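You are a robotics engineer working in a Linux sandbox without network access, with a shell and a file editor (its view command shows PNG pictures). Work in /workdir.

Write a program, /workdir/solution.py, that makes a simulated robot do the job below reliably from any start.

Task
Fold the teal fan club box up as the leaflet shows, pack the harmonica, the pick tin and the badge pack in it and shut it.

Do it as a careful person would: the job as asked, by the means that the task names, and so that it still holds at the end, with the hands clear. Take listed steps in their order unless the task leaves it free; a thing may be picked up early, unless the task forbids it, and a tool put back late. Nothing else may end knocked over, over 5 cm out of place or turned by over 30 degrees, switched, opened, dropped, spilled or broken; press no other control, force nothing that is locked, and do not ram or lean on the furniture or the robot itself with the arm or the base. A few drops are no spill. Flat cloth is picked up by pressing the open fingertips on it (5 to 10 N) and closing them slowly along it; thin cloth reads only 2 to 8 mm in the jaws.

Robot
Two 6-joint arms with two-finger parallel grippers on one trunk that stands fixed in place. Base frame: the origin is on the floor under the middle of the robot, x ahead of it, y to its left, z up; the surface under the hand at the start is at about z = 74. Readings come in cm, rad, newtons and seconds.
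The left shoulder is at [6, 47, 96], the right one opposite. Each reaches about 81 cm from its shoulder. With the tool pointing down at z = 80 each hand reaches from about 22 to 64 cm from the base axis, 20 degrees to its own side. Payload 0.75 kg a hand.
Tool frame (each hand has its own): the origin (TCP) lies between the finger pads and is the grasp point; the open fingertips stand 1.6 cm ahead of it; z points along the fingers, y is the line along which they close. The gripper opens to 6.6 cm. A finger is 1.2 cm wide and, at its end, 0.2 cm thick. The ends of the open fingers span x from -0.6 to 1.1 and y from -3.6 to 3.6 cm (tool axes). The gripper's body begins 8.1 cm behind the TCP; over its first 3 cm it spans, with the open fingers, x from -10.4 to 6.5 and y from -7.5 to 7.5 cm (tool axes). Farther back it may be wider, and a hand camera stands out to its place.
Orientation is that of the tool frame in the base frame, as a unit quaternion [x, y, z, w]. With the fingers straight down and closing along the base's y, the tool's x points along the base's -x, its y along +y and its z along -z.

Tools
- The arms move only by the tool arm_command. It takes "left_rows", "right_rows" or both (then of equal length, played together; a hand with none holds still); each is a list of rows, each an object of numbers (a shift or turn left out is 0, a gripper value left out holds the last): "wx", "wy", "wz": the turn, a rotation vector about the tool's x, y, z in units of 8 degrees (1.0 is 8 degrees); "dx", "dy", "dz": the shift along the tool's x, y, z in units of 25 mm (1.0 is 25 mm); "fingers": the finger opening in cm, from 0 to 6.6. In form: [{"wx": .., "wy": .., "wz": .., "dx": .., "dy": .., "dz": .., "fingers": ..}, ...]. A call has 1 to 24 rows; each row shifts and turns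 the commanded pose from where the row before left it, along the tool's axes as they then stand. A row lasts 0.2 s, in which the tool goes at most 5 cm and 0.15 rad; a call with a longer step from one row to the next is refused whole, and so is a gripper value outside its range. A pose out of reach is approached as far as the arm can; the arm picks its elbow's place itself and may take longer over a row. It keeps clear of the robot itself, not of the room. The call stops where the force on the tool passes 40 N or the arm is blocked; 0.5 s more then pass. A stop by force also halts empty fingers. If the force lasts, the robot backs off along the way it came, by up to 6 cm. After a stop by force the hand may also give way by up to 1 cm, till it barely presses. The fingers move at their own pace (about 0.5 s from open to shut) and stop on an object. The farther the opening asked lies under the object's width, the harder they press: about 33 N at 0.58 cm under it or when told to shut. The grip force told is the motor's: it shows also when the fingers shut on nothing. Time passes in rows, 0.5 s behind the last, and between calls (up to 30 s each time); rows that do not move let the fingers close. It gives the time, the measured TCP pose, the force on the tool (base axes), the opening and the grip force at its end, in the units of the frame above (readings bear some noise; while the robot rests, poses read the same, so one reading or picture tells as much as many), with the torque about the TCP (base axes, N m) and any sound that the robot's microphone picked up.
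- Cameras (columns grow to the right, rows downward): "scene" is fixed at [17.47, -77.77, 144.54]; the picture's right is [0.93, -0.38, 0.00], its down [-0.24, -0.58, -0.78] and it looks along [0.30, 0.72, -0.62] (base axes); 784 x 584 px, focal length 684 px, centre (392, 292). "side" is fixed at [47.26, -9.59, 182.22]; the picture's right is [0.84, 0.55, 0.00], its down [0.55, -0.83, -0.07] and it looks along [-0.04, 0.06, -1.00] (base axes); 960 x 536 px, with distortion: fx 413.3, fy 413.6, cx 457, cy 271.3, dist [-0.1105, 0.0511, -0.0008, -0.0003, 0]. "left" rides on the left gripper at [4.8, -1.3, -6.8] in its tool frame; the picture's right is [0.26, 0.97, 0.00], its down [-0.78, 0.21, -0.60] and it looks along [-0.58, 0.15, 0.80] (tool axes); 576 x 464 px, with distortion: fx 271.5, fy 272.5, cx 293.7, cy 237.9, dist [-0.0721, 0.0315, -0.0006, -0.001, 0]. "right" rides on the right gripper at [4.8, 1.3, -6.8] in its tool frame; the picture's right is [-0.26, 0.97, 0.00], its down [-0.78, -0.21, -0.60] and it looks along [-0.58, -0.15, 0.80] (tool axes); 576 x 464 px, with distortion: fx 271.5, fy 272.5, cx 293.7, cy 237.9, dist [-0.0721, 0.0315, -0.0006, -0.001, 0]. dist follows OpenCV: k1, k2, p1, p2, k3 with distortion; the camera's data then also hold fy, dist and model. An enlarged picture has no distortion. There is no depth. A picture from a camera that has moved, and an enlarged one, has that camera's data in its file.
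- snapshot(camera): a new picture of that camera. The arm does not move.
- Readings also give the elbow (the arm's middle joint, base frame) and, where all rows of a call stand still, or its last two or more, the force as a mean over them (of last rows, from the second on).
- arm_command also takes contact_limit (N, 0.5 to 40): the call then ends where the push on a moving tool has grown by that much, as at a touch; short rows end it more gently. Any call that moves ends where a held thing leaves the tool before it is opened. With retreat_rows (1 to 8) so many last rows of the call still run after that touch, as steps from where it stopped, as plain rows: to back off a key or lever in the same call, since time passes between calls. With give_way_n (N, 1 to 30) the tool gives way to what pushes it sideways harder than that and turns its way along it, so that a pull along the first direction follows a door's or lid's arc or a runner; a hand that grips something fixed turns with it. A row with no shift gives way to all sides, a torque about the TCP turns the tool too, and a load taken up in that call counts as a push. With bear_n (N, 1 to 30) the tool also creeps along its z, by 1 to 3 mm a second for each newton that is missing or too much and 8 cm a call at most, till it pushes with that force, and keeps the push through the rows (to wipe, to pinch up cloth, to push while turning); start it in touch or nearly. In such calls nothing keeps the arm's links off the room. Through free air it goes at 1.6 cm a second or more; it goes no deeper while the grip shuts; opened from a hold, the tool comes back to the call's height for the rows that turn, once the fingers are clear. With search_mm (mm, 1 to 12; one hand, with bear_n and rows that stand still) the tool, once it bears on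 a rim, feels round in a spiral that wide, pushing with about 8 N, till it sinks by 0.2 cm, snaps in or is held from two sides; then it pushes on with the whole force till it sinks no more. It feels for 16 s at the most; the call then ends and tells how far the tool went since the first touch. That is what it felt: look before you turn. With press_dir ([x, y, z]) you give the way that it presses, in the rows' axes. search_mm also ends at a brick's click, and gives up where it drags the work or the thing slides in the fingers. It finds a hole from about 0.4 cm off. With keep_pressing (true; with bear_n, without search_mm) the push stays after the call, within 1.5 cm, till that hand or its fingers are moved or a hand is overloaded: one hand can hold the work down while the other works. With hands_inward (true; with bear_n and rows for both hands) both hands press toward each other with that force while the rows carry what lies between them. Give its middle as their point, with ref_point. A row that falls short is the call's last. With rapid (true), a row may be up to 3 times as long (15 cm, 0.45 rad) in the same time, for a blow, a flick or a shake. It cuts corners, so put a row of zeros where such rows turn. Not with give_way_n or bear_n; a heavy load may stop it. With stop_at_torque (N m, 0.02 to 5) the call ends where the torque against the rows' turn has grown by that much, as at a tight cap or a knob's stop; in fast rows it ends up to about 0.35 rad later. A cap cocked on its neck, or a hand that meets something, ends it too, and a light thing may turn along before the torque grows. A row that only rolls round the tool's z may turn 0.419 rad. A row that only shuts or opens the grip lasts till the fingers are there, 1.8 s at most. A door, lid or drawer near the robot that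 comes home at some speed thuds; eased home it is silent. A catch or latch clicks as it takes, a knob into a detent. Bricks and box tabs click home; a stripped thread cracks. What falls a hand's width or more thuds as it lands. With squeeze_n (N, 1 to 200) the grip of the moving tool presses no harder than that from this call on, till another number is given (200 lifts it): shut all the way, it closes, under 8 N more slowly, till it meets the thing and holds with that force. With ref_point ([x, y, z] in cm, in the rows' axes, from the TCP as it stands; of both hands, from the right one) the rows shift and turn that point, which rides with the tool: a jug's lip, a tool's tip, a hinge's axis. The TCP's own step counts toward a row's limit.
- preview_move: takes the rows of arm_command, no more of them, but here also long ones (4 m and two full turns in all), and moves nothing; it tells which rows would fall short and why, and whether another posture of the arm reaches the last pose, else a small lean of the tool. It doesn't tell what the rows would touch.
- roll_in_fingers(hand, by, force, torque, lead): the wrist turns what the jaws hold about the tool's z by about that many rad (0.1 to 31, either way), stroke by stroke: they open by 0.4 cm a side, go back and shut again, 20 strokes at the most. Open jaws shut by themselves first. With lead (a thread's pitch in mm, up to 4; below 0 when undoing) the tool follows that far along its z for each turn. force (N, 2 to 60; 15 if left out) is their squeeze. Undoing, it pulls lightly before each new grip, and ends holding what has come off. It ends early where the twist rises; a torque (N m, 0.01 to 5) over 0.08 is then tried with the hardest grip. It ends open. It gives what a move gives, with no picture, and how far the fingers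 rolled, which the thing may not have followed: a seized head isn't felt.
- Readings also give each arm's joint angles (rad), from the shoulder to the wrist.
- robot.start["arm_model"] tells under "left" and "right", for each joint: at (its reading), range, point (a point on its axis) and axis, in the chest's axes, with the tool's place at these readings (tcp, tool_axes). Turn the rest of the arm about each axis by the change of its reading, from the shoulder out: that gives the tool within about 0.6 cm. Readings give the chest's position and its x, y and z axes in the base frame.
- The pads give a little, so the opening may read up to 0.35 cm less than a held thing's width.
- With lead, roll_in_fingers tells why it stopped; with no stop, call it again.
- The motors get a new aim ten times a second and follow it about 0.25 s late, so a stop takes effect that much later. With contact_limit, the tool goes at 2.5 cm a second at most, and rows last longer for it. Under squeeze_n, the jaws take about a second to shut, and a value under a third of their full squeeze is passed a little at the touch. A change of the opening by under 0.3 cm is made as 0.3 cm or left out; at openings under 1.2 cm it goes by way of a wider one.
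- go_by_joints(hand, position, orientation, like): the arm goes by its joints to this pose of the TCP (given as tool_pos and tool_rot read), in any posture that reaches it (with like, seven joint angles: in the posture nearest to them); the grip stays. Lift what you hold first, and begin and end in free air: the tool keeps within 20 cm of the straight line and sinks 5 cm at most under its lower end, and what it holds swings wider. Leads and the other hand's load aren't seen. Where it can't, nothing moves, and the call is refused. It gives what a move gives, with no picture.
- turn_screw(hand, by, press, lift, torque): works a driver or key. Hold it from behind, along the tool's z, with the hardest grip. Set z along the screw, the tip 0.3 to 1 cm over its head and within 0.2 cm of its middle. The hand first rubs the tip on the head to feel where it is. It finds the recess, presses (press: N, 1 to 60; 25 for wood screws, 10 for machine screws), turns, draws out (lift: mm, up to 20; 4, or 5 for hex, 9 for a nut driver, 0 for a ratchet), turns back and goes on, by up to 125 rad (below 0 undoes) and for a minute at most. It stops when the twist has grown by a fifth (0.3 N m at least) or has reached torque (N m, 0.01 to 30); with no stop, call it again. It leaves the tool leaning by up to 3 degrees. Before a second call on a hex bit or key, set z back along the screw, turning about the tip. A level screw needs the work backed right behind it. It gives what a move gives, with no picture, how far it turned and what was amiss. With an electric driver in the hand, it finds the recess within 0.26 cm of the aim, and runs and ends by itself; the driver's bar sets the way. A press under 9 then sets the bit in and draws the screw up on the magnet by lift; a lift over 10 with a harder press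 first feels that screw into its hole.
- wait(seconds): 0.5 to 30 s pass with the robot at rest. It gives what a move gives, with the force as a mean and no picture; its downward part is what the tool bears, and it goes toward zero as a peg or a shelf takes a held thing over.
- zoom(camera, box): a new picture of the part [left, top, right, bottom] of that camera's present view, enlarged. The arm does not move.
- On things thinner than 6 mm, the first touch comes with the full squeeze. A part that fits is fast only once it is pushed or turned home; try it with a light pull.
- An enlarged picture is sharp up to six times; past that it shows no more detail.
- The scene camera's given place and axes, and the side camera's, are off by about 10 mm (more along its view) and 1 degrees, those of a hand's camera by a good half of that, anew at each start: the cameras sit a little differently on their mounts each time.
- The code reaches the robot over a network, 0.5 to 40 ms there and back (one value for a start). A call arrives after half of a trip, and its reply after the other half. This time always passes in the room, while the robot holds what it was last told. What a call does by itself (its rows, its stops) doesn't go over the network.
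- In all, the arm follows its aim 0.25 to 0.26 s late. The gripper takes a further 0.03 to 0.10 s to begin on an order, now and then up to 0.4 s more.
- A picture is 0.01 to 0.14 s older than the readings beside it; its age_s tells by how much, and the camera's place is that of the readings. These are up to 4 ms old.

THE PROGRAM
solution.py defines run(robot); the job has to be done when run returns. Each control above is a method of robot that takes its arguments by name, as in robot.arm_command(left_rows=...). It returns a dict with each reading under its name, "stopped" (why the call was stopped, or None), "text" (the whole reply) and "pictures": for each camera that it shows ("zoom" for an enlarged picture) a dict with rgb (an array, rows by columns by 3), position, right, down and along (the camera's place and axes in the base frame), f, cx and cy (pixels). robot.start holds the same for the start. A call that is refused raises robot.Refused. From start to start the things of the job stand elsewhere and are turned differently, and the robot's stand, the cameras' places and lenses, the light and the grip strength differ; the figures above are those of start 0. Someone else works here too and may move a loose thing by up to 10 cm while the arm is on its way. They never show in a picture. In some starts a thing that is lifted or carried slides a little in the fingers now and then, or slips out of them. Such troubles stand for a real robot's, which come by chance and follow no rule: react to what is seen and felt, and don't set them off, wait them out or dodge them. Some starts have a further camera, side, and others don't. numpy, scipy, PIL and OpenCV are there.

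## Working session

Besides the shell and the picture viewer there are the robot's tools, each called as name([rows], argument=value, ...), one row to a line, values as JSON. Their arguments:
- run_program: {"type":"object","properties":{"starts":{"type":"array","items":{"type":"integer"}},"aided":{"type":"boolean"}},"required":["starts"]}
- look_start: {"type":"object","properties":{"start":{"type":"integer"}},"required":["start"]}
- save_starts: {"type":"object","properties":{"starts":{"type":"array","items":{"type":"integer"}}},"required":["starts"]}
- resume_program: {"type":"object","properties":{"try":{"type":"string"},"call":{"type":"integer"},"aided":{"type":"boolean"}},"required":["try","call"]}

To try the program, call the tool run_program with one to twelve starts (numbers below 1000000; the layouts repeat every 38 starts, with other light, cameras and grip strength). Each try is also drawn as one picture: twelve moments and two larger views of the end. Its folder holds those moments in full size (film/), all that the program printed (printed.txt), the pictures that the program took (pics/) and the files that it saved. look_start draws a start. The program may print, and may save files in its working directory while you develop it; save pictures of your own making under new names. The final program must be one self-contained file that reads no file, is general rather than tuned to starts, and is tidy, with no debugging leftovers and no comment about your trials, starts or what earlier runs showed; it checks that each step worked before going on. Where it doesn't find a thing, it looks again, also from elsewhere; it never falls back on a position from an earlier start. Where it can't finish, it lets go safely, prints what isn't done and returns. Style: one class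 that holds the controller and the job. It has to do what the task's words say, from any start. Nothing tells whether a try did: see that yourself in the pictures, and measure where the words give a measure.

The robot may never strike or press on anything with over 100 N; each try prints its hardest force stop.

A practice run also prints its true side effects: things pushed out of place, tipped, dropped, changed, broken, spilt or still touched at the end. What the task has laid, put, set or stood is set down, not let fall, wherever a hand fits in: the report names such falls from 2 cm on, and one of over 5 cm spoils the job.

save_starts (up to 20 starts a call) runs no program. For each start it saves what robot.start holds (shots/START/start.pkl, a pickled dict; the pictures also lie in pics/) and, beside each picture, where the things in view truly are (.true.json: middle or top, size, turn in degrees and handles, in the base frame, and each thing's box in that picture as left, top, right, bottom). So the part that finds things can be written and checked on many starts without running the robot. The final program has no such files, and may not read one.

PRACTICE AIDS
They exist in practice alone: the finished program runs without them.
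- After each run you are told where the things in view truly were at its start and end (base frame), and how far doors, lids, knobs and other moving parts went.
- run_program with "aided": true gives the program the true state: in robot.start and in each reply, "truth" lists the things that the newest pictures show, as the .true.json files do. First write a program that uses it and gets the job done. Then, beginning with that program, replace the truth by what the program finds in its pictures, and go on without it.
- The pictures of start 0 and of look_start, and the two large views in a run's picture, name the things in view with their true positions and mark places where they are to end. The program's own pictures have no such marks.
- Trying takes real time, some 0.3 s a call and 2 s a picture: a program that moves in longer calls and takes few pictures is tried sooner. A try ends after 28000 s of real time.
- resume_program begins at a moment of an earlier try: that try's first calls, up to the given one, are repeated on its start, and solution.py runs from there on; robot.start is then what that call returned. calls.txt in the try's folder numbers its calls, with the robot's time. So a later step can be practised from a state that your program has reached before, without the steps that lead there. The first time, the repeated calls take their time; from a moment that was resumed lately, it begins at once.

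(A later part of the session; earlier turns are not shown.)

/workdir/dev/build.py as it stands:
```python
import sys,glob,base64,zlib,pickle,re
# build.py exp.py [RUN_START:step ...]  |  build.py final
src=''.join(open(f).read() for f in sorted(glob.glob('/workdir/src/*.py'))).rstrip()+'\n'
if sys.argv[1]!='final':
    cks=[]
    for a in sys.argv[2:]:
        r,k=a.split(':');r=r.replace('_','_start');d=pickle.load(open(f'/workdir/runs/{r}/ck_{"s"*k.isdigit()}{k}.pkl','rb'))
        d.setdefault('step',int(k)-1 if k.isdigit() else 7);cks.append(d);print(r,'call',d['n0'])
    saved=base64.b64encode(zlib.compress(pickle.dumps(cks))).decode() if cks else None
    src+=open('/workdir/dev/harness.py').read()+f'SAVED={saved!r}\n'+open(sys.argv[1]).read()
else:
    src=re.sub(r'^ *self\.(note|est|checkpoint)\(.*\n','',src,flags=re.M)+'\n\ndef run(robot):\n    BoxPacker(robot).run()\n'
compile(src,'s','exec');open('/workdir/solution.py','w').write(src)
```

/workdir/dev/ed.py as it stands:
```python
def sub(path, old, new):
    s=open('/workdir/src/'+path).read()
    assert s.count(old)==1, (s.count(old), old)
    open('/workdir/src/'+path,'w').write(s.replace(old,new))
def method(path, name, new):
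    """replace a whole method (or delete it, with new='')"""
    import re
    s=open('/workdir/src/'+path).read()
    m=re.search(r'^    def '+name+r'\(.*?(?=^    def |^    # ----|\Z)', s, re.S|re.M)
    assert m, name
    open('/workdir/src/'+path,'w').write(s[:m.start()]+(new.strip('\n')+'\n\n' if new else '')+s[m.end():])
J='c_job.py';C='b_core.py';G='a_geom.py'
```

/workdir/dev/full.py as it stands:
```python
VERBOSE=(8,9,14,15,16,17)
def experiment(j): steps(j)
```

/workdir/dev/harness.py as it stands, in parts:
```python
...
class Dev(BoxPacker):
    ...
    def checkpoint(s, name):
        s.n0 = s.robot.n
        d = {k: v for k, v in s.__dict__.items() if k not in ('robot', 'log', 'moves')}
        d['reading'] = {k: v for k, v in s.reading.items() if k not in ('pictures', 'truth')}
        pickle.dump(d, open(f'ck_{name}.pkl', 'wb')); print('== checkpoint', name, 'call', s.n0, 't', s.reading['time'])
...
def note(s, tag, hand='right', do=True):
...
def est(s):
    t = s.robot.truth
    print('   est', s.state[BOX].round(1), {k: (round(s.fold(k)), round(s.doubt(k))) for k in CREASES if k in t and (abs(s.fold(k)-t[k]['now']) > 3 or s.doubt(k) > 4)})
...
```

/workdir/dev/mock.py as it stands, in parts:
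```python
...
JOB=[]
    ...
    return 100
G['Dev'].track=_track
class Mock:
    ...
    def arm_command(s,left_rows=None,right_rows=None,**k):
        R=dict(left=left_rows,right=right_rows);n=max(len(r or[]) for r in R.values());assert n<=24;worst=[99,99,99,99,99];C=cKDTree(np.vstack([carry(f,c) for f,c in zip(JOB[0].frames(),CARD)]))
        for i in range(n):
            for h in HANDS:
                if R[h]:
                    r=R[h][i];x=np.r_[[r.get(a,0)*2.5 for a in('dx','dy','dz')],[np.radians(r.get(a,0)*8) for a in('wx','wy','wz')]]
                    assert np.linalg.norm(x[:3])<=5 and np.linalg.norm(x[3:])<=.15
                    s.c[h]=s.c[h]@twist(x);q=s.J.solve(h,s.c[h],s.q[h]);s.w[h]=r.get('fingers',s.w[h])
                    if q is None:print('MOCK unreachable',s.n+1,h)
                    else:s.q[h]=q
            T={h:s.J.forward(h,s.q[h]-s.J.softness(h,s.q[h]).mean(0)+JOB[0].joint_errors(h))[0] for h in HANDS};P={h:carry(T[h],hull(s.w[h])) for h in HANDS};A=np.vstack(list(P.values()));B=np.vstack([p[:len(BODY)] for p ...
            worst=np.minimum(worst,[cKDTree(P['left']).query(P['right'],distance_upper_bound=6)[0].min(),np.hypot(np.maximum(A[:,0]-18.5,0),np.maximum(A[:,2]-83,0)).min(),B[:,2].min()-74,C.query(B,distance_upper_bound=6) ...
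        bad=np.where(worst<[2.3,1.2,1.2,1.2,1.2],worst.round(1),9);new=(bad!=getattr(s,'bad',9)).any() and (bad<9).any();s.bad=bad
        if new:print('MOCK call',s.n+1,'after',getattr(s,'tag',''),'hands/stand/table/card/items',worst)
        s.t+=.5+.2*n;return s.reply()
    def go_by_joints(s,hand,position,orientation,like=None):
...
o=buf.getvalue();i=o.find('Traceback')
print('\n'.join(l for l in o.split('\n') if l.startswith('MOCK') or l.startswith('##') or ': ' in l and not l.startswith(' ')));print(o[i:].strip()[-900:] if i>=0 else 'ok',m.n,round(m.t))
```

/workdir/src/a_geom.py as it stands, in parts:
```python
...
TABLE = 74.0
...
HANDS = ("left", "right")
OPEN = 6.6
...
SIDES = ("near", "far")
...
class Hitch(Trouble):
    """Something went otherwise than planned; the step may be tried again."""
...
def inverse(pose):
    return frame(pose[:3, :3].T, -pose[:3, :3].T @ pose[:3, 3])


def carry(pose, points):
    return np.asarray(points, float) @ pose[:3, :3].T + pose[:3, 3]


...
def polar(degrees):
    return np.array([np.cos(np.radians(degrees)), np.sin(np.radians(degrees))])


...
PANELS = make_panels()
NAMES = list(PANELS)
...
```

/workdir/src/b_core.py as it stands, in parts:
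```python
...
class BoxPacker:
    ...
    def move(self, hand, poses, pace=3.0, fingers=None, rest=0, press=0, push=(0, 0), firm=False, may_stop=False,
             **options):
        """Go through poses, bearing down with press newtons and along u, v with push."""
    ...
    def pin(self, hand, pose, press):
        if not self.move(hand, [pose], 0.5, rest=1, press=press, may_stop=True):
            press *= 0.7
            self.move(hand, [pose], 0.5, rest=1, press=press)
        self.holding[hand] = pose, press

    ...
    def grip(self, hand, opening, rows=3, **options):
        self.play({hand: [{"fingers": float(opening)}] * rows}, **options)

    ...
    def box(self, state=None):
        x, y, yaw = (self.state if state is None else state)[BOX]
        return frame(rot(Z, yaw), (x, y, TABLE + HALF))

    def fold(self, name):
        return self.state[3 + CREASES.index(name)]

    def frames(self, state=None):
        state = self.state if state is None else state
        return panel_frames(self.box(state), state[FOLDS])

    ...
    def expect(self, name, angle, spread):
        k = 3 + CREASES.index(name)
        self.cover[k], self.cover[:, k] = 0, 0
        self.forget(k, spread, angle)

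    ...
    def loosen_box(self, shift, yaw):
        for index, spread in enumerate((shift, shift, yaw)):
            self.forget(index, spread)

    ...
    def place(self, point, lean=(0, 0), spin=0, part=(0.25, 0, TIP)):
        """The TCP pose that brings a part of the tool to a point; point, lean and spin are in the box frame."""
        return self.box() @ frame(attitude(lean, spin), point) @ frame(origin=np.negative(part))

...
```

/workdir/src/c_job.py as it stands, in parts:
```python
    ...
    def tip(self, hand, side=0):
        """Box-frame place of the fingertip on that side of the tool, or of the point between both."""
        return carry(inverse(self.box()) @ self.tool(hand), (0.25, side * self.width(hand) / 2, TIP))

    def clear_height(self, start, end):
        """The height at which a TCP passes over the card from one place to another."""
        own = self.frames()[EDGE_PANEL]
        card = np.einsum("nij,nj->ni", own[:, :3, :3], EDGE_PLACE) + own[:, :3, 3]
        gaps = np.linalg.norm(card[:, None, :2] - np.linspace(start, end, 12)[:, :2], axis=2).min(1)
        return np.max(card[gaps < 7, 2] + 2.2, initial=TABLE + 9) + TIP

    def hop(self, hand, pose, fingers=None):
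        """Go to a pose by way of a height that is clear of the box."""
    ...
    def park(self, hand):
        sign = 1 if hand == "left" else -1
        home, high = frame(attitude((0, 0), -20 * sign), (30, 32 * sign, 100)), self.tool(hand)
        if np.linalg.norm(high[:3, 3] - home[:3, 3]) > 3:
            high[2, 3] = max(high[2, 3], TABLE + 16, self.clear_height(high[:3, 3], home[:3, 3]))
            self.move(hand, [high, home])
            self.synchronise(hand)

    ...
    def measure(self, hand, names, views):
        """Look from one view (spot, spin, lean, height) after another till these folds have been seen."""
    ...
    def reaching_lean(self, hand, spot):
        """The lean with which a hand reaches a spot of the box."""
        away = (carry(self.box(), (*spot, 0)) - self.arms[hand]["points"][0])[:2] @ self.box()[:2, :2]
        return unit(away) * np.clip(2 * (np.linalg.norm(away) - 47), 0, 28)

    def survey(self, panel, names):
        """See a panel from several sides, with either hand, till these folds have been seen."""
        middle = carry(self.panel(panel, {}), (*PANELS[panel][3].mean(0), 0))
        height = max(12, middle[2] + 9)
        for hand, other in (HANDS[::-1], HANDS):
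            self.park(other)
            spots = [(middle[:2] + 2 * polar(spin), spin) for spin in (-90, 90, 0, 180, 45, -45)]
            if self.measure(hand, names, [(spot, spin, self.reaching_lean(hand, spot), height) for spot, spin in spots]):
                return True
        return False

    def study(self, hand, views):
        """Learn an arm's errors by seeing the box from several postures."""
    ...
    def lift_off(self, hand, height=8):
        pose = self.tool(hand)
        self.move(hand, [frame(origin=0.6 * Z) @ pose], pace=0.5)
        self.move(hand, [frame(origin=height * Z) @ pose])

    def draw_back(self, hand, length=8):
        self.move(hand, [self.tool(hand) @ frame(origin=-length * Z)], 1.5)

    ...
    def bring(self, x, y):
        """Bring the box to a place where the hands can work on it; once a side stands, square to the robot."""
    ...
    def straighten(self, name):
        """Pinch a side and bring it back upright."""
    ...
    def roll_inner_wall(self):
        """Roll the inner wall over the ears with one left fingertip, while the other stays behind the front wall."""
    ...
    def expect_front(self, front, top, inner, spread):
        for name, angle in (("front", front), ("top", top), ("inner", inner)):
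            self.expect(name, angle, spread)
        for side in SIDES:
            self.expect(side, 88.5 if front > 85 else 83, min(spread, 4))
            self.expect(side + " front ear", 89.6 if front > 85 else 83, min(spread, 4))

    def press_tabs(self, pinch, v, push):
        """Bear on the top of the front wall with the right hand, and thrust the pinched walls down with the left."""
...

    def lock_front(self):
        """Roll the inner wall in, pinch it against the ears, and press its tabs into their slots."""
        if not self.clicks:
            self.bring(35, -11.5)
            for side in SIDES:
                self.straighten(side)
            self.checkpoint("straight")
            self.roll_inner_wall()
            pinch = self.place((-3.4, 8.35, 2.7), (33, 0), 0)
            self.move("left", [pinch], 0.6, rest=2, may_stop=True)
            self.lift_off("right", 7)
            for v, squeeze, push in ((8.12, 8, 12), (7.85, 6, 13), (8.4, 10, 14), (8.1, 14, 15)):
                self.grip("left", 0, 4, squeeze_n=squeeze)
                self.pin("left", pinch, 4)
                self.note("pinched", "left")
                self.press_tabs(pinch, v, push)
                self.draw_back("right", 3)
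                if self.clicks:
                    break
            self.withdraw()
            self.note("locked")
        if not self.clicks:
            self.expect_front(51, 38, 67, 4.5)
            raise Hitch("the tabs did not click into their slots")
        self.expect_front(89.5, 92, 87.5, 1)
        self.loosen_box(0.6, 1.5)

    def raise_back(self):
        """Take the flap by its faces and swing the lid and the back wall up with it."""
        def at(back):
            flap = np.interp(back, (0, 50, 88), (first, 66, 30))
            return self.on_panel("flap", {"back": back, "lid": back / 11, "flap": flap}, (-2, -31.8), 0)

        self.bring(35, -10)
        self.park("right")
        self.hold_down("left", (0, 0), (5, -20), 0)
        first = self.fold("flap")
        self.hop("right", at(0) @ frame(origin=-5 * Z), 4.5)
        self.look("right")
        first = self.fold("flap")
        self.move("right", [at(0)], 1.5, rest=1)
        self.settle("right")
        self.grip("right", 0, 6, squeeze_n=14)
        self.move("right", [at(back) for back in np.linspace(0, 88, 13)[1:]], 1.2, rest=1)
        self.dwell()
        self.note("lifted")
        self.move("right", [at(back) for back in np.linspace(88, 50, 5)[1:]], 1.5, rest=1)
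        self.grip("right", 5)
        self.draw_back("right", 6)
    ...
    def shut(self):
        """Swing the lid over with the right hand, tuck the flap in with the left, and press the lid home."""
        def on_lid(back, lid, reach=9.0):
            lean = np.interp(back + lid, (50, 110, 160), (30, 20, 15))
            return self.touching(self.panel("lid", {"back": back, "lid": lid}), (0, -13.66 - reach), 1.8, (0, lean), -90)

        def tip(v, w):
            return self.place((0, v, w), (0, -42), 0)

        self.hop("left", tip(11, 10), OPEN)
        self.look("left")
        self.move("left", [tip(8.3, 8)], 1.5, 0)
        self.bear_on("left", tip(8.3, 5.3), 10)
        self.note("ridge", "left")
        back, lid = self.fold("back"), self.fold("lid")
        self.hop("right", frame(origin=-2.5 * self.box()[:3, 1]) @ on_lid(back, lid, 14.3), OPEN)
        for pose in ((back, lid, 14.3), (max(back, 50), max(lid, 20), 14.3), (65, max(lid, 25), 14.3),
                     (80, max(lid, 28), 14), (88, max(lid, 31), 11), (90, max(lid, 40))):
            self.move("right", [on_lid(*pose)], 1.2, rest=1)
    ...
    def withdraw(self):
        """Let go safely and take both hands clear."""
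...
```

```bash
cd /workdir && cat > /tmp/ed1.py <<'E'
exec(open('/workdir/dev/ed.py').read())
method(J,'survey','''
    def survey(self, panel, names):
        """See a panel from several sides, with either hand, till these folds have been seen."""
        middle = carry(self.frames()[NAMES.index(panel)], (*PANELS[panel][3].mean(0), 0))
        height, middle = self.clear_height(middle, middle) - TABLE + 1, carry(inverse(self.box()), middle)[:2]
        for hand, other in (HANDS[::-1], HANDS):
            self.park(other)
            spots = [(middle + 2 * polar(spin), spin) for spin in (-90, 90, 0, 180, 45, -45)]
            if self.measure(hand, names, [(spot, spin, self.reaching_lean(hand, spot), height) for spot, spin in spots]):
                return True
        return False
''')
method(J,'lock_front','''
    def lock_front(self):
        """Roll the inner wall in, pinch it against the ears, and press its tabs into their slots."""
        if self.clicks:
            return
        self.bring(35, -11.5)
        for side in SIDES:
            self.straighten(side)
        self.checkpoint("straight")
        self.roll_inner_wall()
        try:
            pinch = self.place((-3.4, 8.35, 2.7), (33, 0), 0)
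            self.move("left", [pinch], 0.6, rest=2, may_stop=True)
            self.lift_off("right", 7)
            for v, squeeze, push in ((8.12, 8, 12), (7.85, 6, 13), (8.4, 10, 14), (8.1, 14, 15)):
                self.grip("left", 0, 4, squeeze_n=squeeze)
                self.pin("left", pinch, 4)
                self.note("pinched", "left")
                self.press_tabs(pinch, v, push)
                self.draw_back("right", 3)
                if self.clicks:
                    break
        finally:
            self.expect_front(*((89.5, 92, 87.5, 1.5) if self.clicks else (51, 38, 67, 4.5)))
            self.loosen_box(0.6, 1.5)
        self.withdraw()
        self.note("locked")
        if not self.clicks:
            raise Hitch("the tabs did not click into their slots")
''')
sub(J,'''        self.hop("left", tip(11, 10), OPEN)
''','''        self.bring(35, -10)
        for name in ("back", "lid"):
            self.expect(name, self.fold(name), 6)
        self.survey("lid", ["back", "lid"])
        self.note("lid seen")
        self.est()
        self.hop("left", tip(11, 10), OPEN)
''')
E
python3 /tmp/ed1.py
sed -i "s/G\['Dev'\].track=_track/G['Dev'].correct=_track/" dev/mock.py
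python3 dev/build.py dev/full.py; for s in 8 11 7 2; do python3 dev/mock.py $s > /tmp/m$s.txt & [ $s = 11 ] && wait; done; wait; for s in 8 11 7; do echo "start $s"; grep -v '^##' /tmp/m$s.txt | grep -v 'inf inf inf  0' | cut -c1-150 | head -30; done; cat /tmp/m2.txt | cut -c1-150
```

```text
start 8
MOCK call 149 after crimp hands/stand/table/card/items [99.    9.88  5.79  0.98 21.6 ]
MOCK call 150 after crimp hands/stand/table/card/items [99.    9.66  5.66  0.79 21.6 ]
MOCK call 151 after crimp hands/stand/table/card/items [99.    9.44  5.53  0.63 21.6 ]
MOCK call 175 after crimp hands/stand/table/card/items [99.   10.04  5.88  1.14 21.6 ]
MOCK call 176 after crimp hands/stand/table/card/items [99.    9.8   5.74  0.91 21.6 ]
MOCK call 177 after crimp hands/stand/table/card/items [99.    9.57  5.61  0.71 21.6 ]
MOCK call 178 after crimp hands/stand/table/card/items [99.    9.33  5.47  0.58 21.6 ]
MOCK call 320 after steered hands/stand/table/card/items [ 4.93  2.19  2.12  0.05 14.3 ]
MOCK call 335 after ear hands/stand/table/card/items [ 4.22  9.01  3.59  0.93 14.55]
MOCK call 337 after pushed hands/stand/table/card/items [ 4.98  9.08  4.03  0.95 16.48]
MOCK call 413 after straight hands/stand/table/card/items [99.    6.65  5.83  2.77  0.88]
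MOCK call 416 after straight hands/stand/table/card/items [99.    6.63  5.83  0.56  1.61]
MOCK call 417 after over hands/stand/table/card/items [99.    6.63  5.82  0.15  2.92]
MOCK call 419 after roll (11, 100) hands/stand/table/card/items [5.67 6.61 5.83 0.22 3.82]
MOCK call 420 after roll (11, 116) hands/stand/table/card/items [5.18 6.61 5.83 0.04 5.54]
MOCK call 421 after roll (22, 120) hands/stand/table/card/items [4.18 6.61 5.83 0.13 7.35]
MOCK call 422 after roll (35, 120) hands/stand/table/card/items [ 3.46  6.61  5.83  0.55 22.1 ]
MOCK call 423 after roll (47, 121) hands/stand/table/card/items [ 3.1   6.61  5.83  0.81 22.1 ]
MOCK call 424 after roll (56, 121) hands/stand/table/card/items [ 2.06  6.61  5.83  1.27 22.1 ]
MOCK call 458 after locked hands/stand/table/card/items [99.    1.03  9.18  4.2  21.96]
MOCK call 609 after rolled hands/stand/table/card/items [99.    0.97  6.71  4.55 21.96]
MOCK call 611 after rolled hands/stand/table/card/items [99.    1.1   7.95  4.65 21.96]
MOCK call 659 after steered hands/stand/table/card/items [99.    9.1   5.5   1.19 22.1 ]
MOCK call 694 after harmonica at [  41.7   33.3   74.9 -108. ] hands/stand/table/card/items [99.   14.41  9.87 99.    0.5 ]
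MOCK call 696 after harmonica at [  41.7   33.3   74.9 -108. ] hands/stand/table/card/items [99.   14.65 10.4  99.    1.  ]
MOCK call 698 after harmonica at [  41.7   33.3   74.9 -108. ] hands/stand/table/card/items [99.  14.5  9.7 99.   0.3]
MOCK call 699 after harmonica at [  41.7   33.3   74.9 -108. ] hands/stand/table/card/items [99.   14.32  8.5  99.   -0.9 ]
MOCK call 700 after harmonica at [  41.7   33.3   74.9 -108. ] hands/stand/table/card/items [99.   14.23  7.5  99.   -1.9 ]
MOCK call 701 after harmonica at [  41.7   33.3   74.9 -108. ] hands/stand/table/card/items [99.   14.17  6.81 99.   -2.6 ]
MOCK call 702 after harmonica at [  41.7   33.3   74.9 -108. ] hands/stand/table/card/items [99.   14.13  6.22 99.   -3.19]
start 11
MOCK call 55 after rolled hands/stand/table/card/items [99.    1.12  6.85 99.   21.6 ]
MOCK call 149 after crimp hands/stand/table/card/items [99.    9.88  5.79  0.98 21.6 ]
MOCK call 150 after crimp hands/stand/table/card/items [99.    9.66  5.66  0.79 21.6 ]
MOCK call 151 after crimp hands/stand/table/card/items [99.    9.44  5.53  0.63 21.6 ]
MOCK call 175 after crimp hands/stand/table/card/items [99.   10.04  5.88  1.14 21.6 ]
MOCK call 176 after crimp hands/stand/table/card/items [99.    9.8   5.74  0.91 21.6 ]
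MOCK call 177 after crimp hands/stand/table/card/items [99.    9.57  5.61  0.71 21.6 ]
MOCK call 178 after crimp hands/stand/table/card/items [99.    9.33  5.47  0.58 21.6 ]
MOCK call 319 after steered hands/stand/table/card/items [ 4.88  2.21  2.12  0.06 14.3 ]
MOCK call 321 after pushed hands/stand/table/card/items [ 4.95  6.    2.3   0.05 15.25]
MOCK call 334 after ear hands/stand/table/card/items [ 4.19  9.03  3.58  0.94 14.55]
MOCK call 412 after straight hands/stand/table/card/items [99.    6.65  5.83  2.76  0.88]
MOCK call 415 after straight hands/stand/table/card/items [99.    6.63  5.83  0.56  1.61]
MOCK call 416 after over hands/stand/table/card/items [99.    6.63  5.82  0.15  2.92]
MOCK call 418 after roll (11, 100) hands/stand/table/card/items [5.67 6.61 5.83 0.22 3.82]
MOCK call 419 after roll (11, 116) hands/stand/table/card/items [5.18 6.61 5.83 0.04 5.54]
MOCK call 420 after roll (22, 120) hands/stand/table/card/items [4.17 6.61 5.83 0.13 7.35]
MOCK call 421 after roll (35, 120) hands/stand/table/card/items [ 3.45  6.61  5.83  0.55 22.1 ]
MOCK call 422 after roll (47, 121) hands/stand/table/card/items [ 3.09  6.61  5.83  0.81 22.1 ]
MOCK call 423 after roll (56, 121) hands/stand/table/card/items [ 2.05  6.61  5.83  1.27 22.1 ]
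MOCK call 457 after locked hands/stand/table/card/items [99.    1.03  9.18  4.2  21.96]
MOCK call 459 after locked hands/stand/table/card/items [99.    1.15  9.63  4.65 21.96]
MOCK call 609 after rolled hands/stand/table/card/items [99.    0.97  6.71  4.55 21.96]
MOCK call 611 after rolled hands/stand/table/card/items [99.    1.1   7.95  4.65 21.96]
MOCK call 659 after steered hands/stand/table/card/items [99.    9.11  5.5   1.2  22.1 ]
MOCK call 694 after harmonica at [50.6 18.6 74.9 72. ] hands/stand/table/card/items [99.   18.07  9.6  99.    0.16]
MOCK call 696 after harmonica at [50.6 18.6 74.9 72. ] hands/stand/table/card/items [99.   18.07 10.35 99.    0.93]
MOCK call 698 after harmonica at [50.6 18.6 74.9 72. ] hands/stand/table/card/items [99.   18.07 10.5  99.    1.09]
MOCK call 700 after harmonica at [50.6 18.6 74.9 72. ] hands/stand/table/card/items [99.   18.07  9.8  99.    0.39]
MOCK call 701 after harmonica at [50.6 18.6 74.9 72. ] hands/stand/table/card/items [99.   18.07  8.6  99.   -0.81]
start 7
MOCK call 165 after rolled hands/stand/table/card/items [99.    1.05  6.85 99.   21.61]
MOCK call 166 after rolled hands/stand/table/card/items [99.    0.    7.75 99.   21.61]
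MOCK call 168 after rolled hands/stand/table/card/items [99.    0.64 10.89 99.   21.61]
MOCK call 329 after steered hands/stand/table/card/items [ 4.87  2.19  2.12  0.06 14.3 ]
MOCK call 344 after ear hands/stand/table/card/items [ 4.17  9.01  3.59  0.93 14.55]
MOCK call 346 after pushed hands/stand/table/card/items [ 4.92  9.08  4.03  0.95 16.48]
MOCK call 422 after straight hands/stand/table/card/items [99.    6.65  5.83  2.76  0.88]
MOCK call 425 after straight hands/stand/table/card/items [99.    6.63  5.83  0.56  1.61]
MOCK call 426 after over hands/stand/table/card/items [99.    6.63  5.82  0.15  2.92]
MOCK call 428 after roll (11, 100) hands/stand/table/card/items [5.67 6.61 5.83 0.22 3.82]
MOCK call 429 after roll (11, 116) hands/stand/table/card/items [5.18 6.61 5.83 0.04 5.54]
MOCK call 430 after roll (22, 120) hands/stand/table/card/items [4.17 6.61 5.83 0.13 7.34]
MOCK call 431 after roll (35, 120) hands/stand/table/card/items [ 3.45  6.61  5.83  0.55 22.1 ]
MOCK call 432 after roll (47, 121) hands/stand/table/card/items [ 3.09  6.61  5.83  0.81 22.1 ]
MOCK call 433 after roll (56, 121) hands/stand/table/card/items [ 2.05  6.61  5.83  1.27 22.1 ]
MOCK call 467 after locked hands/stand/table/card/items [99.    1.03  9.18  4.2  21.96]
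MOCK call 619 after rolled hands/stand/table/card/items [99.    0.97  6.71  4.55 21.96]
MOCK call 621 after rolled hands/stand/table/card/items [99.    1.1   7.95  4.65 21.96]
MOCK call 669 after steered hands/stand/table/card/items [99.    9.11  5.5   1.2  22.1 ]
MOCK call 704 after harmonica at [36.6 14.3 74.9 85. ] hands/stand/table/card/items [99.   11.25  9.91 99.    0.38]
MOCK call 706 after harmonica at [36.6 14.3 74.9 85. ] hands/stand/table/card/items [99.   11.55 10.41 99.    0.97]
MOCK call 708 after harmonica at [36.6 14.3 74.9 85. ] hands/stand/table/card/items [99.   11.68 10.51 99.    1.09]
MOCK call 710 after harmonica at [36.6 14.3 74.9 85. ] hands/stand/table/card/items [99.   11.48  9.81 99.    0.4 ]
MOCK call 711 after harmonica at [36.6 14.3 74.9 85. ] hands/stand/table/card/items [99.   11.13  8.61 99.   -0.81]
MOCK call 712 after harmonica at [36.6 14.3 74.9 85. ] hands/stand/table/card/items [99.   10.87  7.61 99.   -1.81]
MOCK call 713 after harmonica at [36.6 14.3 74.9 85. ] hands/stand/table/card/items [99.   10.74  6.91 99.   -2.5 ]
MOCK call 714 after harmonica at [36.6 14.3 74.9 85. ] hands/stand/table/card/items [99.   10.67  6.31 99.   -3.1 ]
MOCK call 715 after harmonica at [36.6 14.3 74.9 85. ] hands/stand/table/card/items [99.   10.64  5.82 99.   -3.6 ]
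MOCK call 716 after felt 73.33 hands/stand/table/card/items [99.   10.68  6.28 99.   -3.13]
MOCK call 718 after gripped hands/stand/table/card/items [99.   10.84  7.16 99.   -2.21]
## 0 see the blank
## 1 fold up the sides
MOCK call 165 after rolled hands/stand/table/card/items [99.    1.05  6.85 99.   21.61]
MOCK call 166 after rolled hands/stand/table/card/items [99.    0.    7.75 99.   21.61]
MOCK call 168 after rolled hands/stand/table/card/items [99.    0.64 10.89 99.   21.61]
## 2 see the box with the left hand
## 3 crease the inner wall
## 4 fold in the back ears
## 5 fold in the front ears
MOCK call 330 after steered hands/stand/table/card/items [ 4.93  2.19  2.12  0.06 14.3 ]
MOCK call 345 after ear hands/stand/table/card/items [ 4.22  9.01  3.59  0.93 14.55]
MOCK call 347 after pushed hands/stand/table/card/items [ 4.98  9.08  4.03  0.95 16.48]
## 6 raise the front wall
## 7 lock the front wall
MOCK call 423 after straight hands/stand/table/card/items [99.    6.65  5.83  2.77  0.88]
MOCK call 426 after straight hands/stand/table/card/items [99.    6.63  5.83  0.56  1.61]
MOCK call 427 after over hands/stand/table/card/items [99.    6.63  5.82  0.15  2.92]
MOCK call 429 after roll (11, 100) hands/stand/table/card/items [5.67 6.61 5.83 0.22 3.82]
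MOCK call 430 after roll (11, 116) hands/stand/table/card/items [5.18 6.61 5.83 0.04 5.54]
MOCK call 431 after roll (22, 120) hands/stand/table/card/items [4.18 6.61 5.83 0.13 7.34]
MOCK call 432 after roll (35, 120) hands/stand/table/card/items [ 3.46  6.61  5.83  0.55 22.1 ]
MOCK call 433 after roll (47, 121) hands/stand/table/card/items [ 3.1   6.61  5.83  0.81 22.1 ]
MOCK call 434 after roll (56, 121) hands/stand/table/card/items [ 2.06  6.61  5.83  1.27 22.1 ]
## 8 fold the flap
MOCK call 468 after locked hands/stand/table/card/items [99.    1.03  9.18  4.2  21.96]
## 9 fold the far wing
## 10 fold the near wing
MOCK call 619 after rolled hands/stand/table/card/items [99.    0.97  6.71  4.55 21.96]
MOCK call 621 after rolled hands/stand/table/card/items [99.    1.1   7.95  4.65 21.96]
## 11 raise the back wall
MOCK call 669 after steered hands/stand/table/card/items [99.    9.1   5.5   1.19 22.1 ]
## 12 pack the harmonica
MOCK call 704 after harmonica at [49.1 19.6 74.9 95. ] hands/stand/table/card/items [99.   18.07  9.75 99.    0.23]
MOCK call 706 after harmonica at [49.1 19.6 74.9 95. ] hands/stand/table/card/items [99.   18.07 10.38 99.    0.94]
MOCK call 708 after harmonica at [49.1 19.6 74.9 95. ] hands/stand/table/card/items [99.   18.07 10.51 99.    1.09]
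MOCK call 710 after harmonica at [49.1 19.6 74.9 95. ] hands/stand/table/card/items [99.   18.07  9.81 99.    0.39]
MOCK call 711 after harmonica at [49.1 19.6 74.9 95. ] hands/stand/table/card/items [99.   18.07  8.61 99.   -0.81]
MOCK call 712 after harmonica at [49.1 19.6 74.9 95. ] hands/stand/table/card/items [99.   18.07  7.61 99.   -1.81]
MOCK call 713 after harmonica at [49.1 19.6 74.9 95. ] hands/stand/table/card/items [99.   18.07  6.91 99.   -2.51]
MOCK call 714 after harmonica at [49.1 19.6 74.9 95. ] hands/stand/table/card/items [99.   18.07  6.31 99.   -3.11]
MOCK call 715 after harmonica at [49.1 19.6 74.9 95. ] hands/stand/table/card/items [99.   18.07  5.81 99.   -3.61]
MOCK call 716 after felt 73.32 hands/stand/table/card/items [99.   18.07  6.28 99.   -3.14]
MOCK call 718 after gripped hands/stand/table/card/items [99.   18.07  7.27 99.   -2.11]
MOCK call 719 after gripped hands/stand/table/card/items [99.   18.07 10.31 99.    0.98]
## 13 pack the pick tin
MOCK call 740 after pick tin at [41.1 18.8 74.9 95. ] hands/stand/table/card/items [99.   14.75  9.92 99.    0.38]
MOCK call 742 after pick tin at [41.1 18.8 74.9 95. ] hands/stand/table/card/items [99.   14.99 10.41 99.    0.97]
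MOCK call 744 after pick tin at [41.1 18.8 74.9 95. ] hands/stand/table/card/items [99.   15.04 10.51 99.    1.09]
MOCK call 746 after pick tin at [41.1 18.8 74.9 95. ] hands/stand/table/card/items [99.   14.89  9.81 99.    0.39]
MOCK call 747 after pick tin at [41.1 18.8 74.9 95. ] hands/stand/table/card/items [99.   14.7   8.61 99.   -0.81]
MOCK call 748 after pick tin at [41.1 18.8 74.9 95. ] hands/stand/table/card/items [99.   14.63  7.61 99.   -1.81]
MOCK call 749 after pick tin at [41.1 18.8 74.9 95. ] hands/stand/table/card/items [99.   14.61  6.91 99.   -2.51]
MOCK call 750 after pick tin at [41.1 18.8 74.9 95. ] hands/stand/table/card/items [99.   14.59  6.31 99.   -3.1 ]
MOCK call 751 after pick tin at [41.1 18.8 74.9 95. ] hands/stand/table/card/items [99.   14.59  5.82 99.   -3.6 ]
MOCK call 752 after felt 73.33 hands/stand/table/card/items [99.   14.6   6.28 99.   -3.13]
MOCK call 754 after gripped hands/stand/table/card/items [99.   14.63  7.16 99.   -2.21]
MOCK call 755 after gripped hands/stand/table/card/items [99.   15.11 10.18 99.    0.85]
## 14 pack the badge pack
MOCK call 774 after badge pack at [ 31.6  18.   74.9 275. ] hands/stand/table/card/items [99.    6.58  9.73 99.    0.49]
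MOCK call 776 after badge pack at [ 31.6  18.   74.9 275. ] hands/stand/table/card/items [99.    6.82 10.37 99.    1.  ]
MOCK call 778 after badge pack at [ 31.6  18.   74.9 275. ] hands/stand/table/card/items [99.    6.96 10.5  99.    1.1 ]
MOCK call 780 after badge pack at [ 31.6  18.   74.9 275. ] hands/stand/table/card/items [99.    6.76  9.8  99.    0.4 ]
MOCK call 781 after badge pack at [ 31.6  18.   74.9 275. ] hands/stand/table/card/items [99.    6.35  8.6  99.   -0.8 ]
MOCK call 782 after badge pack at [ 31.6  18.   74.9 275. ] hands/stand/table/card/items [99.    6.05  7.6  99.   -1.8 ]
MOCK call 783 after badge pack at [ 31.6  18.   74.9 275. ] hands/stand/table/card/items [99.    5.85  6.9  99.   -2.5 ]
MOCK call 784 after badge pack at [ 31.6  18.   74.9 275. ] hands/stand/table/card/items [99.    5.72  6.31 99.   -3.1 ]
MOCK call 785 after badge pack at [ 31.6  18.   74.9 275. ] hands/stand/table/card/items [99.    5.65  5.81 99.   -3.6 ]
MOCK call 786 after felt 73.33 hands/stand/table/card/items [99.    5.71  6.28 99.   -3.13]
MOCK call 788 after gripped hands/stand/table/card/items [99.    5.99  7.24 99.   -2.22]
MOCK call 789 after gripped hands/stand/table/card/items [99.    7.08 10.33 99.    0.81]
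## 15 shut the lid
FINAL {'front': 60, 'top': 60, 'inner': 60, 'back': 60, 'lid': 60, 'flap': 60, 'near': 60, 'near front ear': 60, 'near back ear': 60, 'near wing': 60,
ok 843 1067
```

```bash
cd /workdir && python3 - <<'E'
s=open('dev/mock.py').read()
s=s.replace("""        bad=np.where(worst<[2.3,1.2,1.2,1.2,1.2],worst.round(1),9);new=(bad!=getattr(s,'bad',9)).any() and (bad<9).any();s.bad=bad
        if new:print('MOCK call',s.n+1,'after',getattr(s,'tag',''),'hands/stand/table/card/items',worst)
""","""        st=getattr(JOB[0],'step',0);W[st]=np.minimum(W.get(st,9),worst)
        if len(sys.argv)>2 and st==int(sys.argv[2]) and (worst<[2.3,1.2,1.2,1.2,1.2]).any():print('MOCK call',s.n+1,'after',getattr(s,'tag',''),worst)
""").replace("JOB=[]","JOB=[];W={}").replace("l.startswith('MOCK') or l.startswith('##') or","l.startswith('MOCK') or")
s+="print('hands/stand/table/card/items',{k:v.round(1).tolist() for k,v in W.items() if (v<[2.3,1.0,1.2,1.0,-9 if k>11 else 1]).any()})\n"
open('dev/mock.py','w').write(s)
E
echo 'VERBOSE=(7,11,12,13,14,15)
def experiment(j): steps(j)' > dev/full.py; python3 dev/build.py dev/full.py; python3 dev/mock.py 14 | cut -c1-400
```

```text
FINAL {'front': 60, 'top': 60, 'inner': 60, 'back': 60, 'lid': 60, 'flap': 60, 'near': 60, 'near front ear': 60, 'near back ear': 60, 'near wing': 60, 'far': 60, 'far front ear': 60, 'far back ear': 60, 'far wing': 60}
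ok 841 1058
hands/stand/table/card/items {1: [9.0, 0.0, 2.7, 2.1, 9.0], 5: [4.2, 1.3, 2.1, 0.1, 9.0], 7: [2.1, 1.3, 5.8, 0.0, 0.9], 10: [9.0, 1.0, 2.5, 2.1, 9.0], 12: [9.0, 1.8, 4.5, 0.7, -3.6]}
```

run_program(starts=[0,1,2,5,7,8,11,12,13,14,15,16], aided=true)

```text
start 0: the program ran to its end; ended at 1141 s after 707 calls; force stops 9, the hardest at 48 N; side effects: none; picture: runs/067_start0/film.png
truly, at the start (base frame, cm): teal fan club box middle [45.3, -9.6, 74.2], turned -168.0 degrees; harmonica middle [32.6, 18.8, 75.8], turned -66.0 degrees; teal fan club box inside top [45.4, -9.8, 74.3], turned -168.0 degrees; pick tin middle [39.9, 22.1, 75.8], turned -66.0 degrees; badge pack middle [48.6, 26.0, 75.9], turned -66.0 degrees; teal fan club box right side middle [34.9, -11.8, 74.2], turned to -0.0 degrees (shut 90.0, open 0.0); teal fan club box right front ear middle [32.6, -0.8, 74.2], turned to -0.0 degrees (shut 90.0, open 0.0); teal fan club box front wall middle [43.1, 1.3, 74.2], turned to -0.0 degrees (shut 90.0, open 0.0); teal fan club box right back ear middle [37.2, -22.7, 74.2], turned to -0.0 degrees (shut 90.0, open 0.0); teal fan club box wall top middle [42.5, 4.1, 74.2], turned to -0.0 degrees (shut 90.0, open 0.0); teal fan club box inner wall middle [41.9, 6.8, 74.2], turned to 0.0 degrees (shut 90.0, open 0.0); teal fan club box back wall middle [47.6, -20.6, 74.2], turned to -0.1 degrees (shut 90.0, open 0.0); teal fan club box left side middle [55.8, -7.4, 74.2], turned to -0.0 degrees (shut 90.0, open 0.0); teal fan club box left front ear middle [53.5, 3.6, 74.2], turned to -0.0 degrees (shut 90.0, open 0.0); picking board middle [41.3, 22.7, 74.4], turned -66.0 degrees; teal fan club box right lid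 wing middle [40.4, -33.3, 74.1], turned to 0.0 degrees (shut 90.0, open 0.0)
truly, at the end (base frame, cm): teal fan club box middle [35.1, -10.8, 74.1], turned 179.0 degrees; harmonica middle [32.6, 18.8, 75.8], turned -66.0 degrees; teal fan club box inside top [35.1, -10.9, 74.3], turned 179.0 degrees; pick tin middle [39.9, 22.1, 75.8], turned -66.0 degrees; badge pack middle [48.6, 26.0, 75.9], turned -66.0 degrees; teal fan club box left front ear middle [40.4, -2.5, 76.7], turned to 89.6 degrees (shut 90.0, open 0.0); teal fan club box wall top middle [35.2, -2.4, 79.1], turned to 93.9 degrees (shut 90.0, open 0.0); teal fan club box left side middle [43.3, -10.9, 76.7], turned to 89.8 degrees (shut 90.0, open 0.0); teal fan club box inner wall middle [35.2, -2.8, 76.6], turned to 85.3 degrees (shut 90.0, open 0.0); teal fan club box front wall middle [35.2, -2.1, 76.7], turned to 89.5 degrees (shut 90.0, open 0.0); teal fan club box right front ear middle [30.0, -2.4, 76.7], turned to 89.6 degrees (shut 90.0, open 0.0); teal fan club box left back ear middle [40.4, -19.5, 76.7], turned to 82.6 degrees (shut 90.0, open 0.0); teal fan club box right side middle [26.9, -10.7, 76.7], turned to 89.8 degrees (shut 90.0, open 0.0); teal fan club box back wall middle [35.0, -21.9, 74.1], turned to -0.0 degrees (shut 90.0, open 0.0); teal fan club box right back ear middle [29.6, -19.6, 76.7], turned to 77.0 degrees (shut 90.0, open 0.0); picking board middle [41.3, 22.7, 74.4], turned -66.0 degrees
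truly, parts that move: teal fan club box right side turns from 90 (shut) to 0 (open) degrees: -0 at the start, -0 to 142.3 on the way, 89.8 at the end; teal fan club box right front ear turns from 90 (shut) to 0 (open) degrees: -0 at the start, -17.2 to 136 on the way, 89.6 at the end; teal fan club box front wall turns from 90 (shut) to 0 (open) degrees: -0 at the start, -1.6 to 96.2 on the way, 89.5 at the end; teal fan club box right back ear turns from 90 (shut) to 0 (open) degrees: -0 at the start, -17.2 to 132 on the way, 77 at the end; teal fan club box wall top turns from 90 (shut) to 0 (open) degrees: -0 at the start, -3.7 to 96.7 on the way, 93.9 at the end; teal fan club box inner wall turns from 90 (shut) to 0 (open) degrees: 0 at the start, -4.8 to 108.1 on the way, 85.3 at the end; teal fan club box back wall turns from 90 (shut) to 0 (open) degrees: -0.1 at the start, -0.6 to 3 on the way, -0 at the end; teal fan club box left side turns from 90 (shut) to 0 (open) degrees: -0 at the start, -0 to 139.4 on the way, 89.8 at the end

start 1: the program ran to its end; ended at 880 s after 516 calls; force stops 3, the hardest at 52 N; side effects: none; picture: runs/067_start1/film.png
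truly, at the start (base frame, cm): teal fan club box middle [48.3, -11.3, 74.1], turned -178.0 degrees; harmonica middle [40.1, 33.4, 75.8], turned -152.0 degrees; teal fan club box inside top [48.3, -11.5, 74.3], turned -178.0 degrees; pick tin middle [43.8, 26.3, 75.8], turned -152.0 degrees; badge pack middle [48.2, 17.9, 75.9], turned -152.0 degrees; picking board middle [44.5, 25.0, 74.4], turned -152.0 degrees; teal fan club box inner wall middle [47.7, 5.5, 74.1], turned to 0.0 degrees (shut 90.0, open 0.0); teal fan club box right side middle [37.6, -11.7, 74.1], turned to -0.0 degrees (shut 90.0, open 0.0); teal fan club box right front ear middle [37.2, -0.4, 74.1], turned to -0.0 degrees (shut 90.0, open 0.0); teal fan club box wall top middle [47.8, 2.7, 74.1], turned to -0.0 degrees (shut 90.0, open 0.0); teal fan club box right back ear middle [38.0, -22.8, 74.1], turned to 0.0 degrees (shut 90.0, open 0.0); teal fan club box front wall middle [47.9, -0.1, 74.1], turned to -0.0 degrees (shut 90.0, open 0.0); teal fan club box left front ear middle [58.5, 0.3, 74.1], turned to -0.0 degrees (shut 90.0, open 0.0); teal fan club box back wall middle [48.7, -22.5, 74.1], turned to -0.0 degrees (shut 90.0, open 0.0); teal fan club box right lid wing middle [39.4, -33.8, 74.1], turned to 0.0 degrees (shut 90.0, open 0.0); teal fan club box left side middle [58.9, -10.9, 74.1], turned to -0.0 degrees (shut 90.0, open 0.0)
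truly, at the end (base frame, cm): teal fan club box middle [35.9, -10.8, 74.2], turned 178.0 degrees; harmonica middle [40.1, 33.4, 75.8], turned -152.0 degrees; teal fan club box inside top [35.9, -10.9, 74.3], turned 178.0 degrees; pick tin middle [43.8, 26.3, 75.8], turned -152.0 degrees; badge pack middle [48.2, 17.9, 75.9], turned -152.0 degrees; teal fan club box left front ear middle [41.4, -2.6, 76.7], turned to 89.6 degrees (shut 90.0, open 0.0); teal fan club box left side middle [44.0, -11.1, 76.7], turned to 89.7 degrees (shut 90.0, open 0.0); teal fan club box wall top middle [36.2, -2.4, 79.1], turned to 92.3 degrees (shut 90.0, open 0.0); teal fan club box inner wall middle [36.1, -2.8, 76.7], turned to 86.8 degrees (shut 90.0, open 0.0); teal fan club box front wall middle [36.2, -2.1, 76.7], turned to 89.4 degrees (shut 90.0, open 0.0); teal fan club box right front ear middle [30.9, -2.2, 76.7], turned to 89.6 degrees (shut 90.0, open 0.0); teal fan club box left back ear middle [40.9, -19.5, 76.7], turned to 85.0 degrees (shut 90.0, open 0.0); teal fan club box right side middle [27.7, -10.5, 76.7], turned to 89.7 degrees (shut 90.0, open 0.0); teal fan club box back wall middle [35.4, -21.9, 74.2], turned to -0.0 degrees (shut 90.0, open 0.0); teal fan club box right back ear middle [30.1, -19.4, 76.7], turned to 79.8 degrees (shut 90.0, open 0.0); teal fan club box left lid wing middle [44.7, -33.3, 74.2], turned to 0.4 degrees (shut 90.0, open 0.0)
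truly, parts that move: teal fan club box inner wall turns from 90 (shut) to 0 (open) degrees: 0 at the start, 0 to 124 on the way, 86.8 at the end; teal fan club box right side turns from 90 (shut) to 0 (open) degrees: -0 at the start, -0 to 145.2 on the way, 89.7 at the end; teal fan club box right front ear turns from 90 (shut) to 0 (open) degrees: -0 at the start, -25.1 to 116.8 on the way, 89.6 at the end; teal fan club box wall top turns from 90 (shut) to 0 (open) degrees: -0 at the start, -3.2 to 93.9 on the way, 92.3 at the end; teal fan club box right back ear turns from 90 (shut) to 0 (open) degrees: 0 at the start, -25.1 to 135.7 on the way, 79.8 at the end; teal fan club box front wall turns from 90 (shut) to 0 (open) degrees: -0 at the start, -1.3 to 95.5 on the way, 89.4 at the end; teal fan club box left front ear turns from 90 (shut) to 0 (open) degrees: -0 at the start, -13.2 to 140.6 on the way, 89.6 at the end; teal fan club box back wall turns from 90 (shut) to 0 (open) degrees: -0 at the start, -0.6 to 0.5 on the way, -0 at the end

start 2: the program ran to its end; ended at 1355 s after 777 calls; force stops 4, the hardest at 47 N; side effects: none; picture: runs/067_start2/film.png
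truly, at the start (base frame, cm): teal fan club box middle [39.8, -9.8, 74.1], turned 174.0 degrees; harmonica middle [49.1, 19.6, 75.8], turned 95.0 degrees; teal fan club box inside top [39.8, -9.9, 74.3], turned 174.0 degrees; pick tin middle [41.1, 18.8, 75.8], turned 95.0 degrees; badge pack middle [31.6, 18.0, 75.9], turned 95.0 degrees; teal fan club box right side middle [29.2, -8.7, 74.1], turned to -0.0 degrees (shut 90.0, open 0.0); teal fan club box right front ear middle [30.3, 2.5, 74.1], turned to -0.0 degrees (shut 90.0, open 0.0); teal fan club box right back ear middle [28.1, -19.8, 74.1], turned to 0.0 degrees (shut 90.0, open 0.0); picking board middle [39.6, 18.7, 74.4], turned 95.0 degrees; teal fan club box front wall middle [40.9, 1.3, 74.1], turned to -0.0 degrees (shut 90.0, open 0.0); teal fan club box back wall middle [38.7, -20.9, 74.1], turned to -0.0 degrees (shut 90.0, open 0.0); teal fan club box wall top middle [41.2, 4.2, 74.1], turned to -0.0 degrees (shut 90.0, open 0.0); teal fan club box inner wall middle [41.5, 7.0, 74.1], turned to 0.0 degrees (shut 90.0, open 0.0); teal fan club box left side middle [50.4, -10.8, 74.1], turned to -0.0 degrees (shut 90.0, open 0.0); teal fan club box right lid wing middle [28.0, -30.9, 74.1], turned to 0.0 degrees (shut 90.0, open 0.0); teal fan club box left front ear middle [51.5, 0.4, 74.1], turned to -0.0 degrees (shut 90.0, open 0.0)
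truly, at the end (base frame, cm): teal fan club box middle [34.4, -10.1, 74.1], turned 180.0 degrees; harmonica middle [33.8, -15.0, 75.2], turned 180.0 degrees; teal fan club box inside top [34.4, -10.3, 74.3], turned 180.0 degrees; pick tin middle [41.1, 18.8, 75.8], turned 95.0 degrees; badge pack middle [31.6, 18.0, 75.9], turned 95.0 degrees; teal fan club box lid flap middle [34.2, -34.2, 90.3], turned to 59.7 degrees (shut 90.0, open 0.0); teal fan club box right lid wing middle [26.5, -27.7, 84.3], turned to 88.6 degrees (shut 90.0, open 0.0); teal fan club box lid middle [34.3, -28.8, 82.6], turned to 9.9 degrees (shut 90.0, open 0.0); teal fan club box left lid wing middle [42.0, -27.7, 84.3], turned to 90.5 degrees (shut 90.0, open 0.0); teal fan club box wall top middle [34.4, -1.8, 79.2], turned to 87.7 degrees (shut 90.0, open 0.0); picking board middle [39.6, 18.7, 74.4], turned 95.0 degrees; teal fan club box front wall middle [34.4, -1.5, 76.7], turned to 89.4 degrees (shut 90.0, open 0.0); teal fan club box inner wall middle [34.4, -2.2, 76.7], turned to 91.5 degrees (shut 90.0, open 0.0); teal fan club box right back ear middle [28.9, -18.7, 76.7], turned to 84.1 degrees (shut 90.0, open 0.0); teal fan club box back wall middle [34.3, -20.9, 75.6], turned to 34.1 degrees (shut 90.0, open 0.0); teal fan club box right front ear middle [29.2, -1.8, 76.7], turned to 89.6 degrees (shut 90.0, open 0.0)
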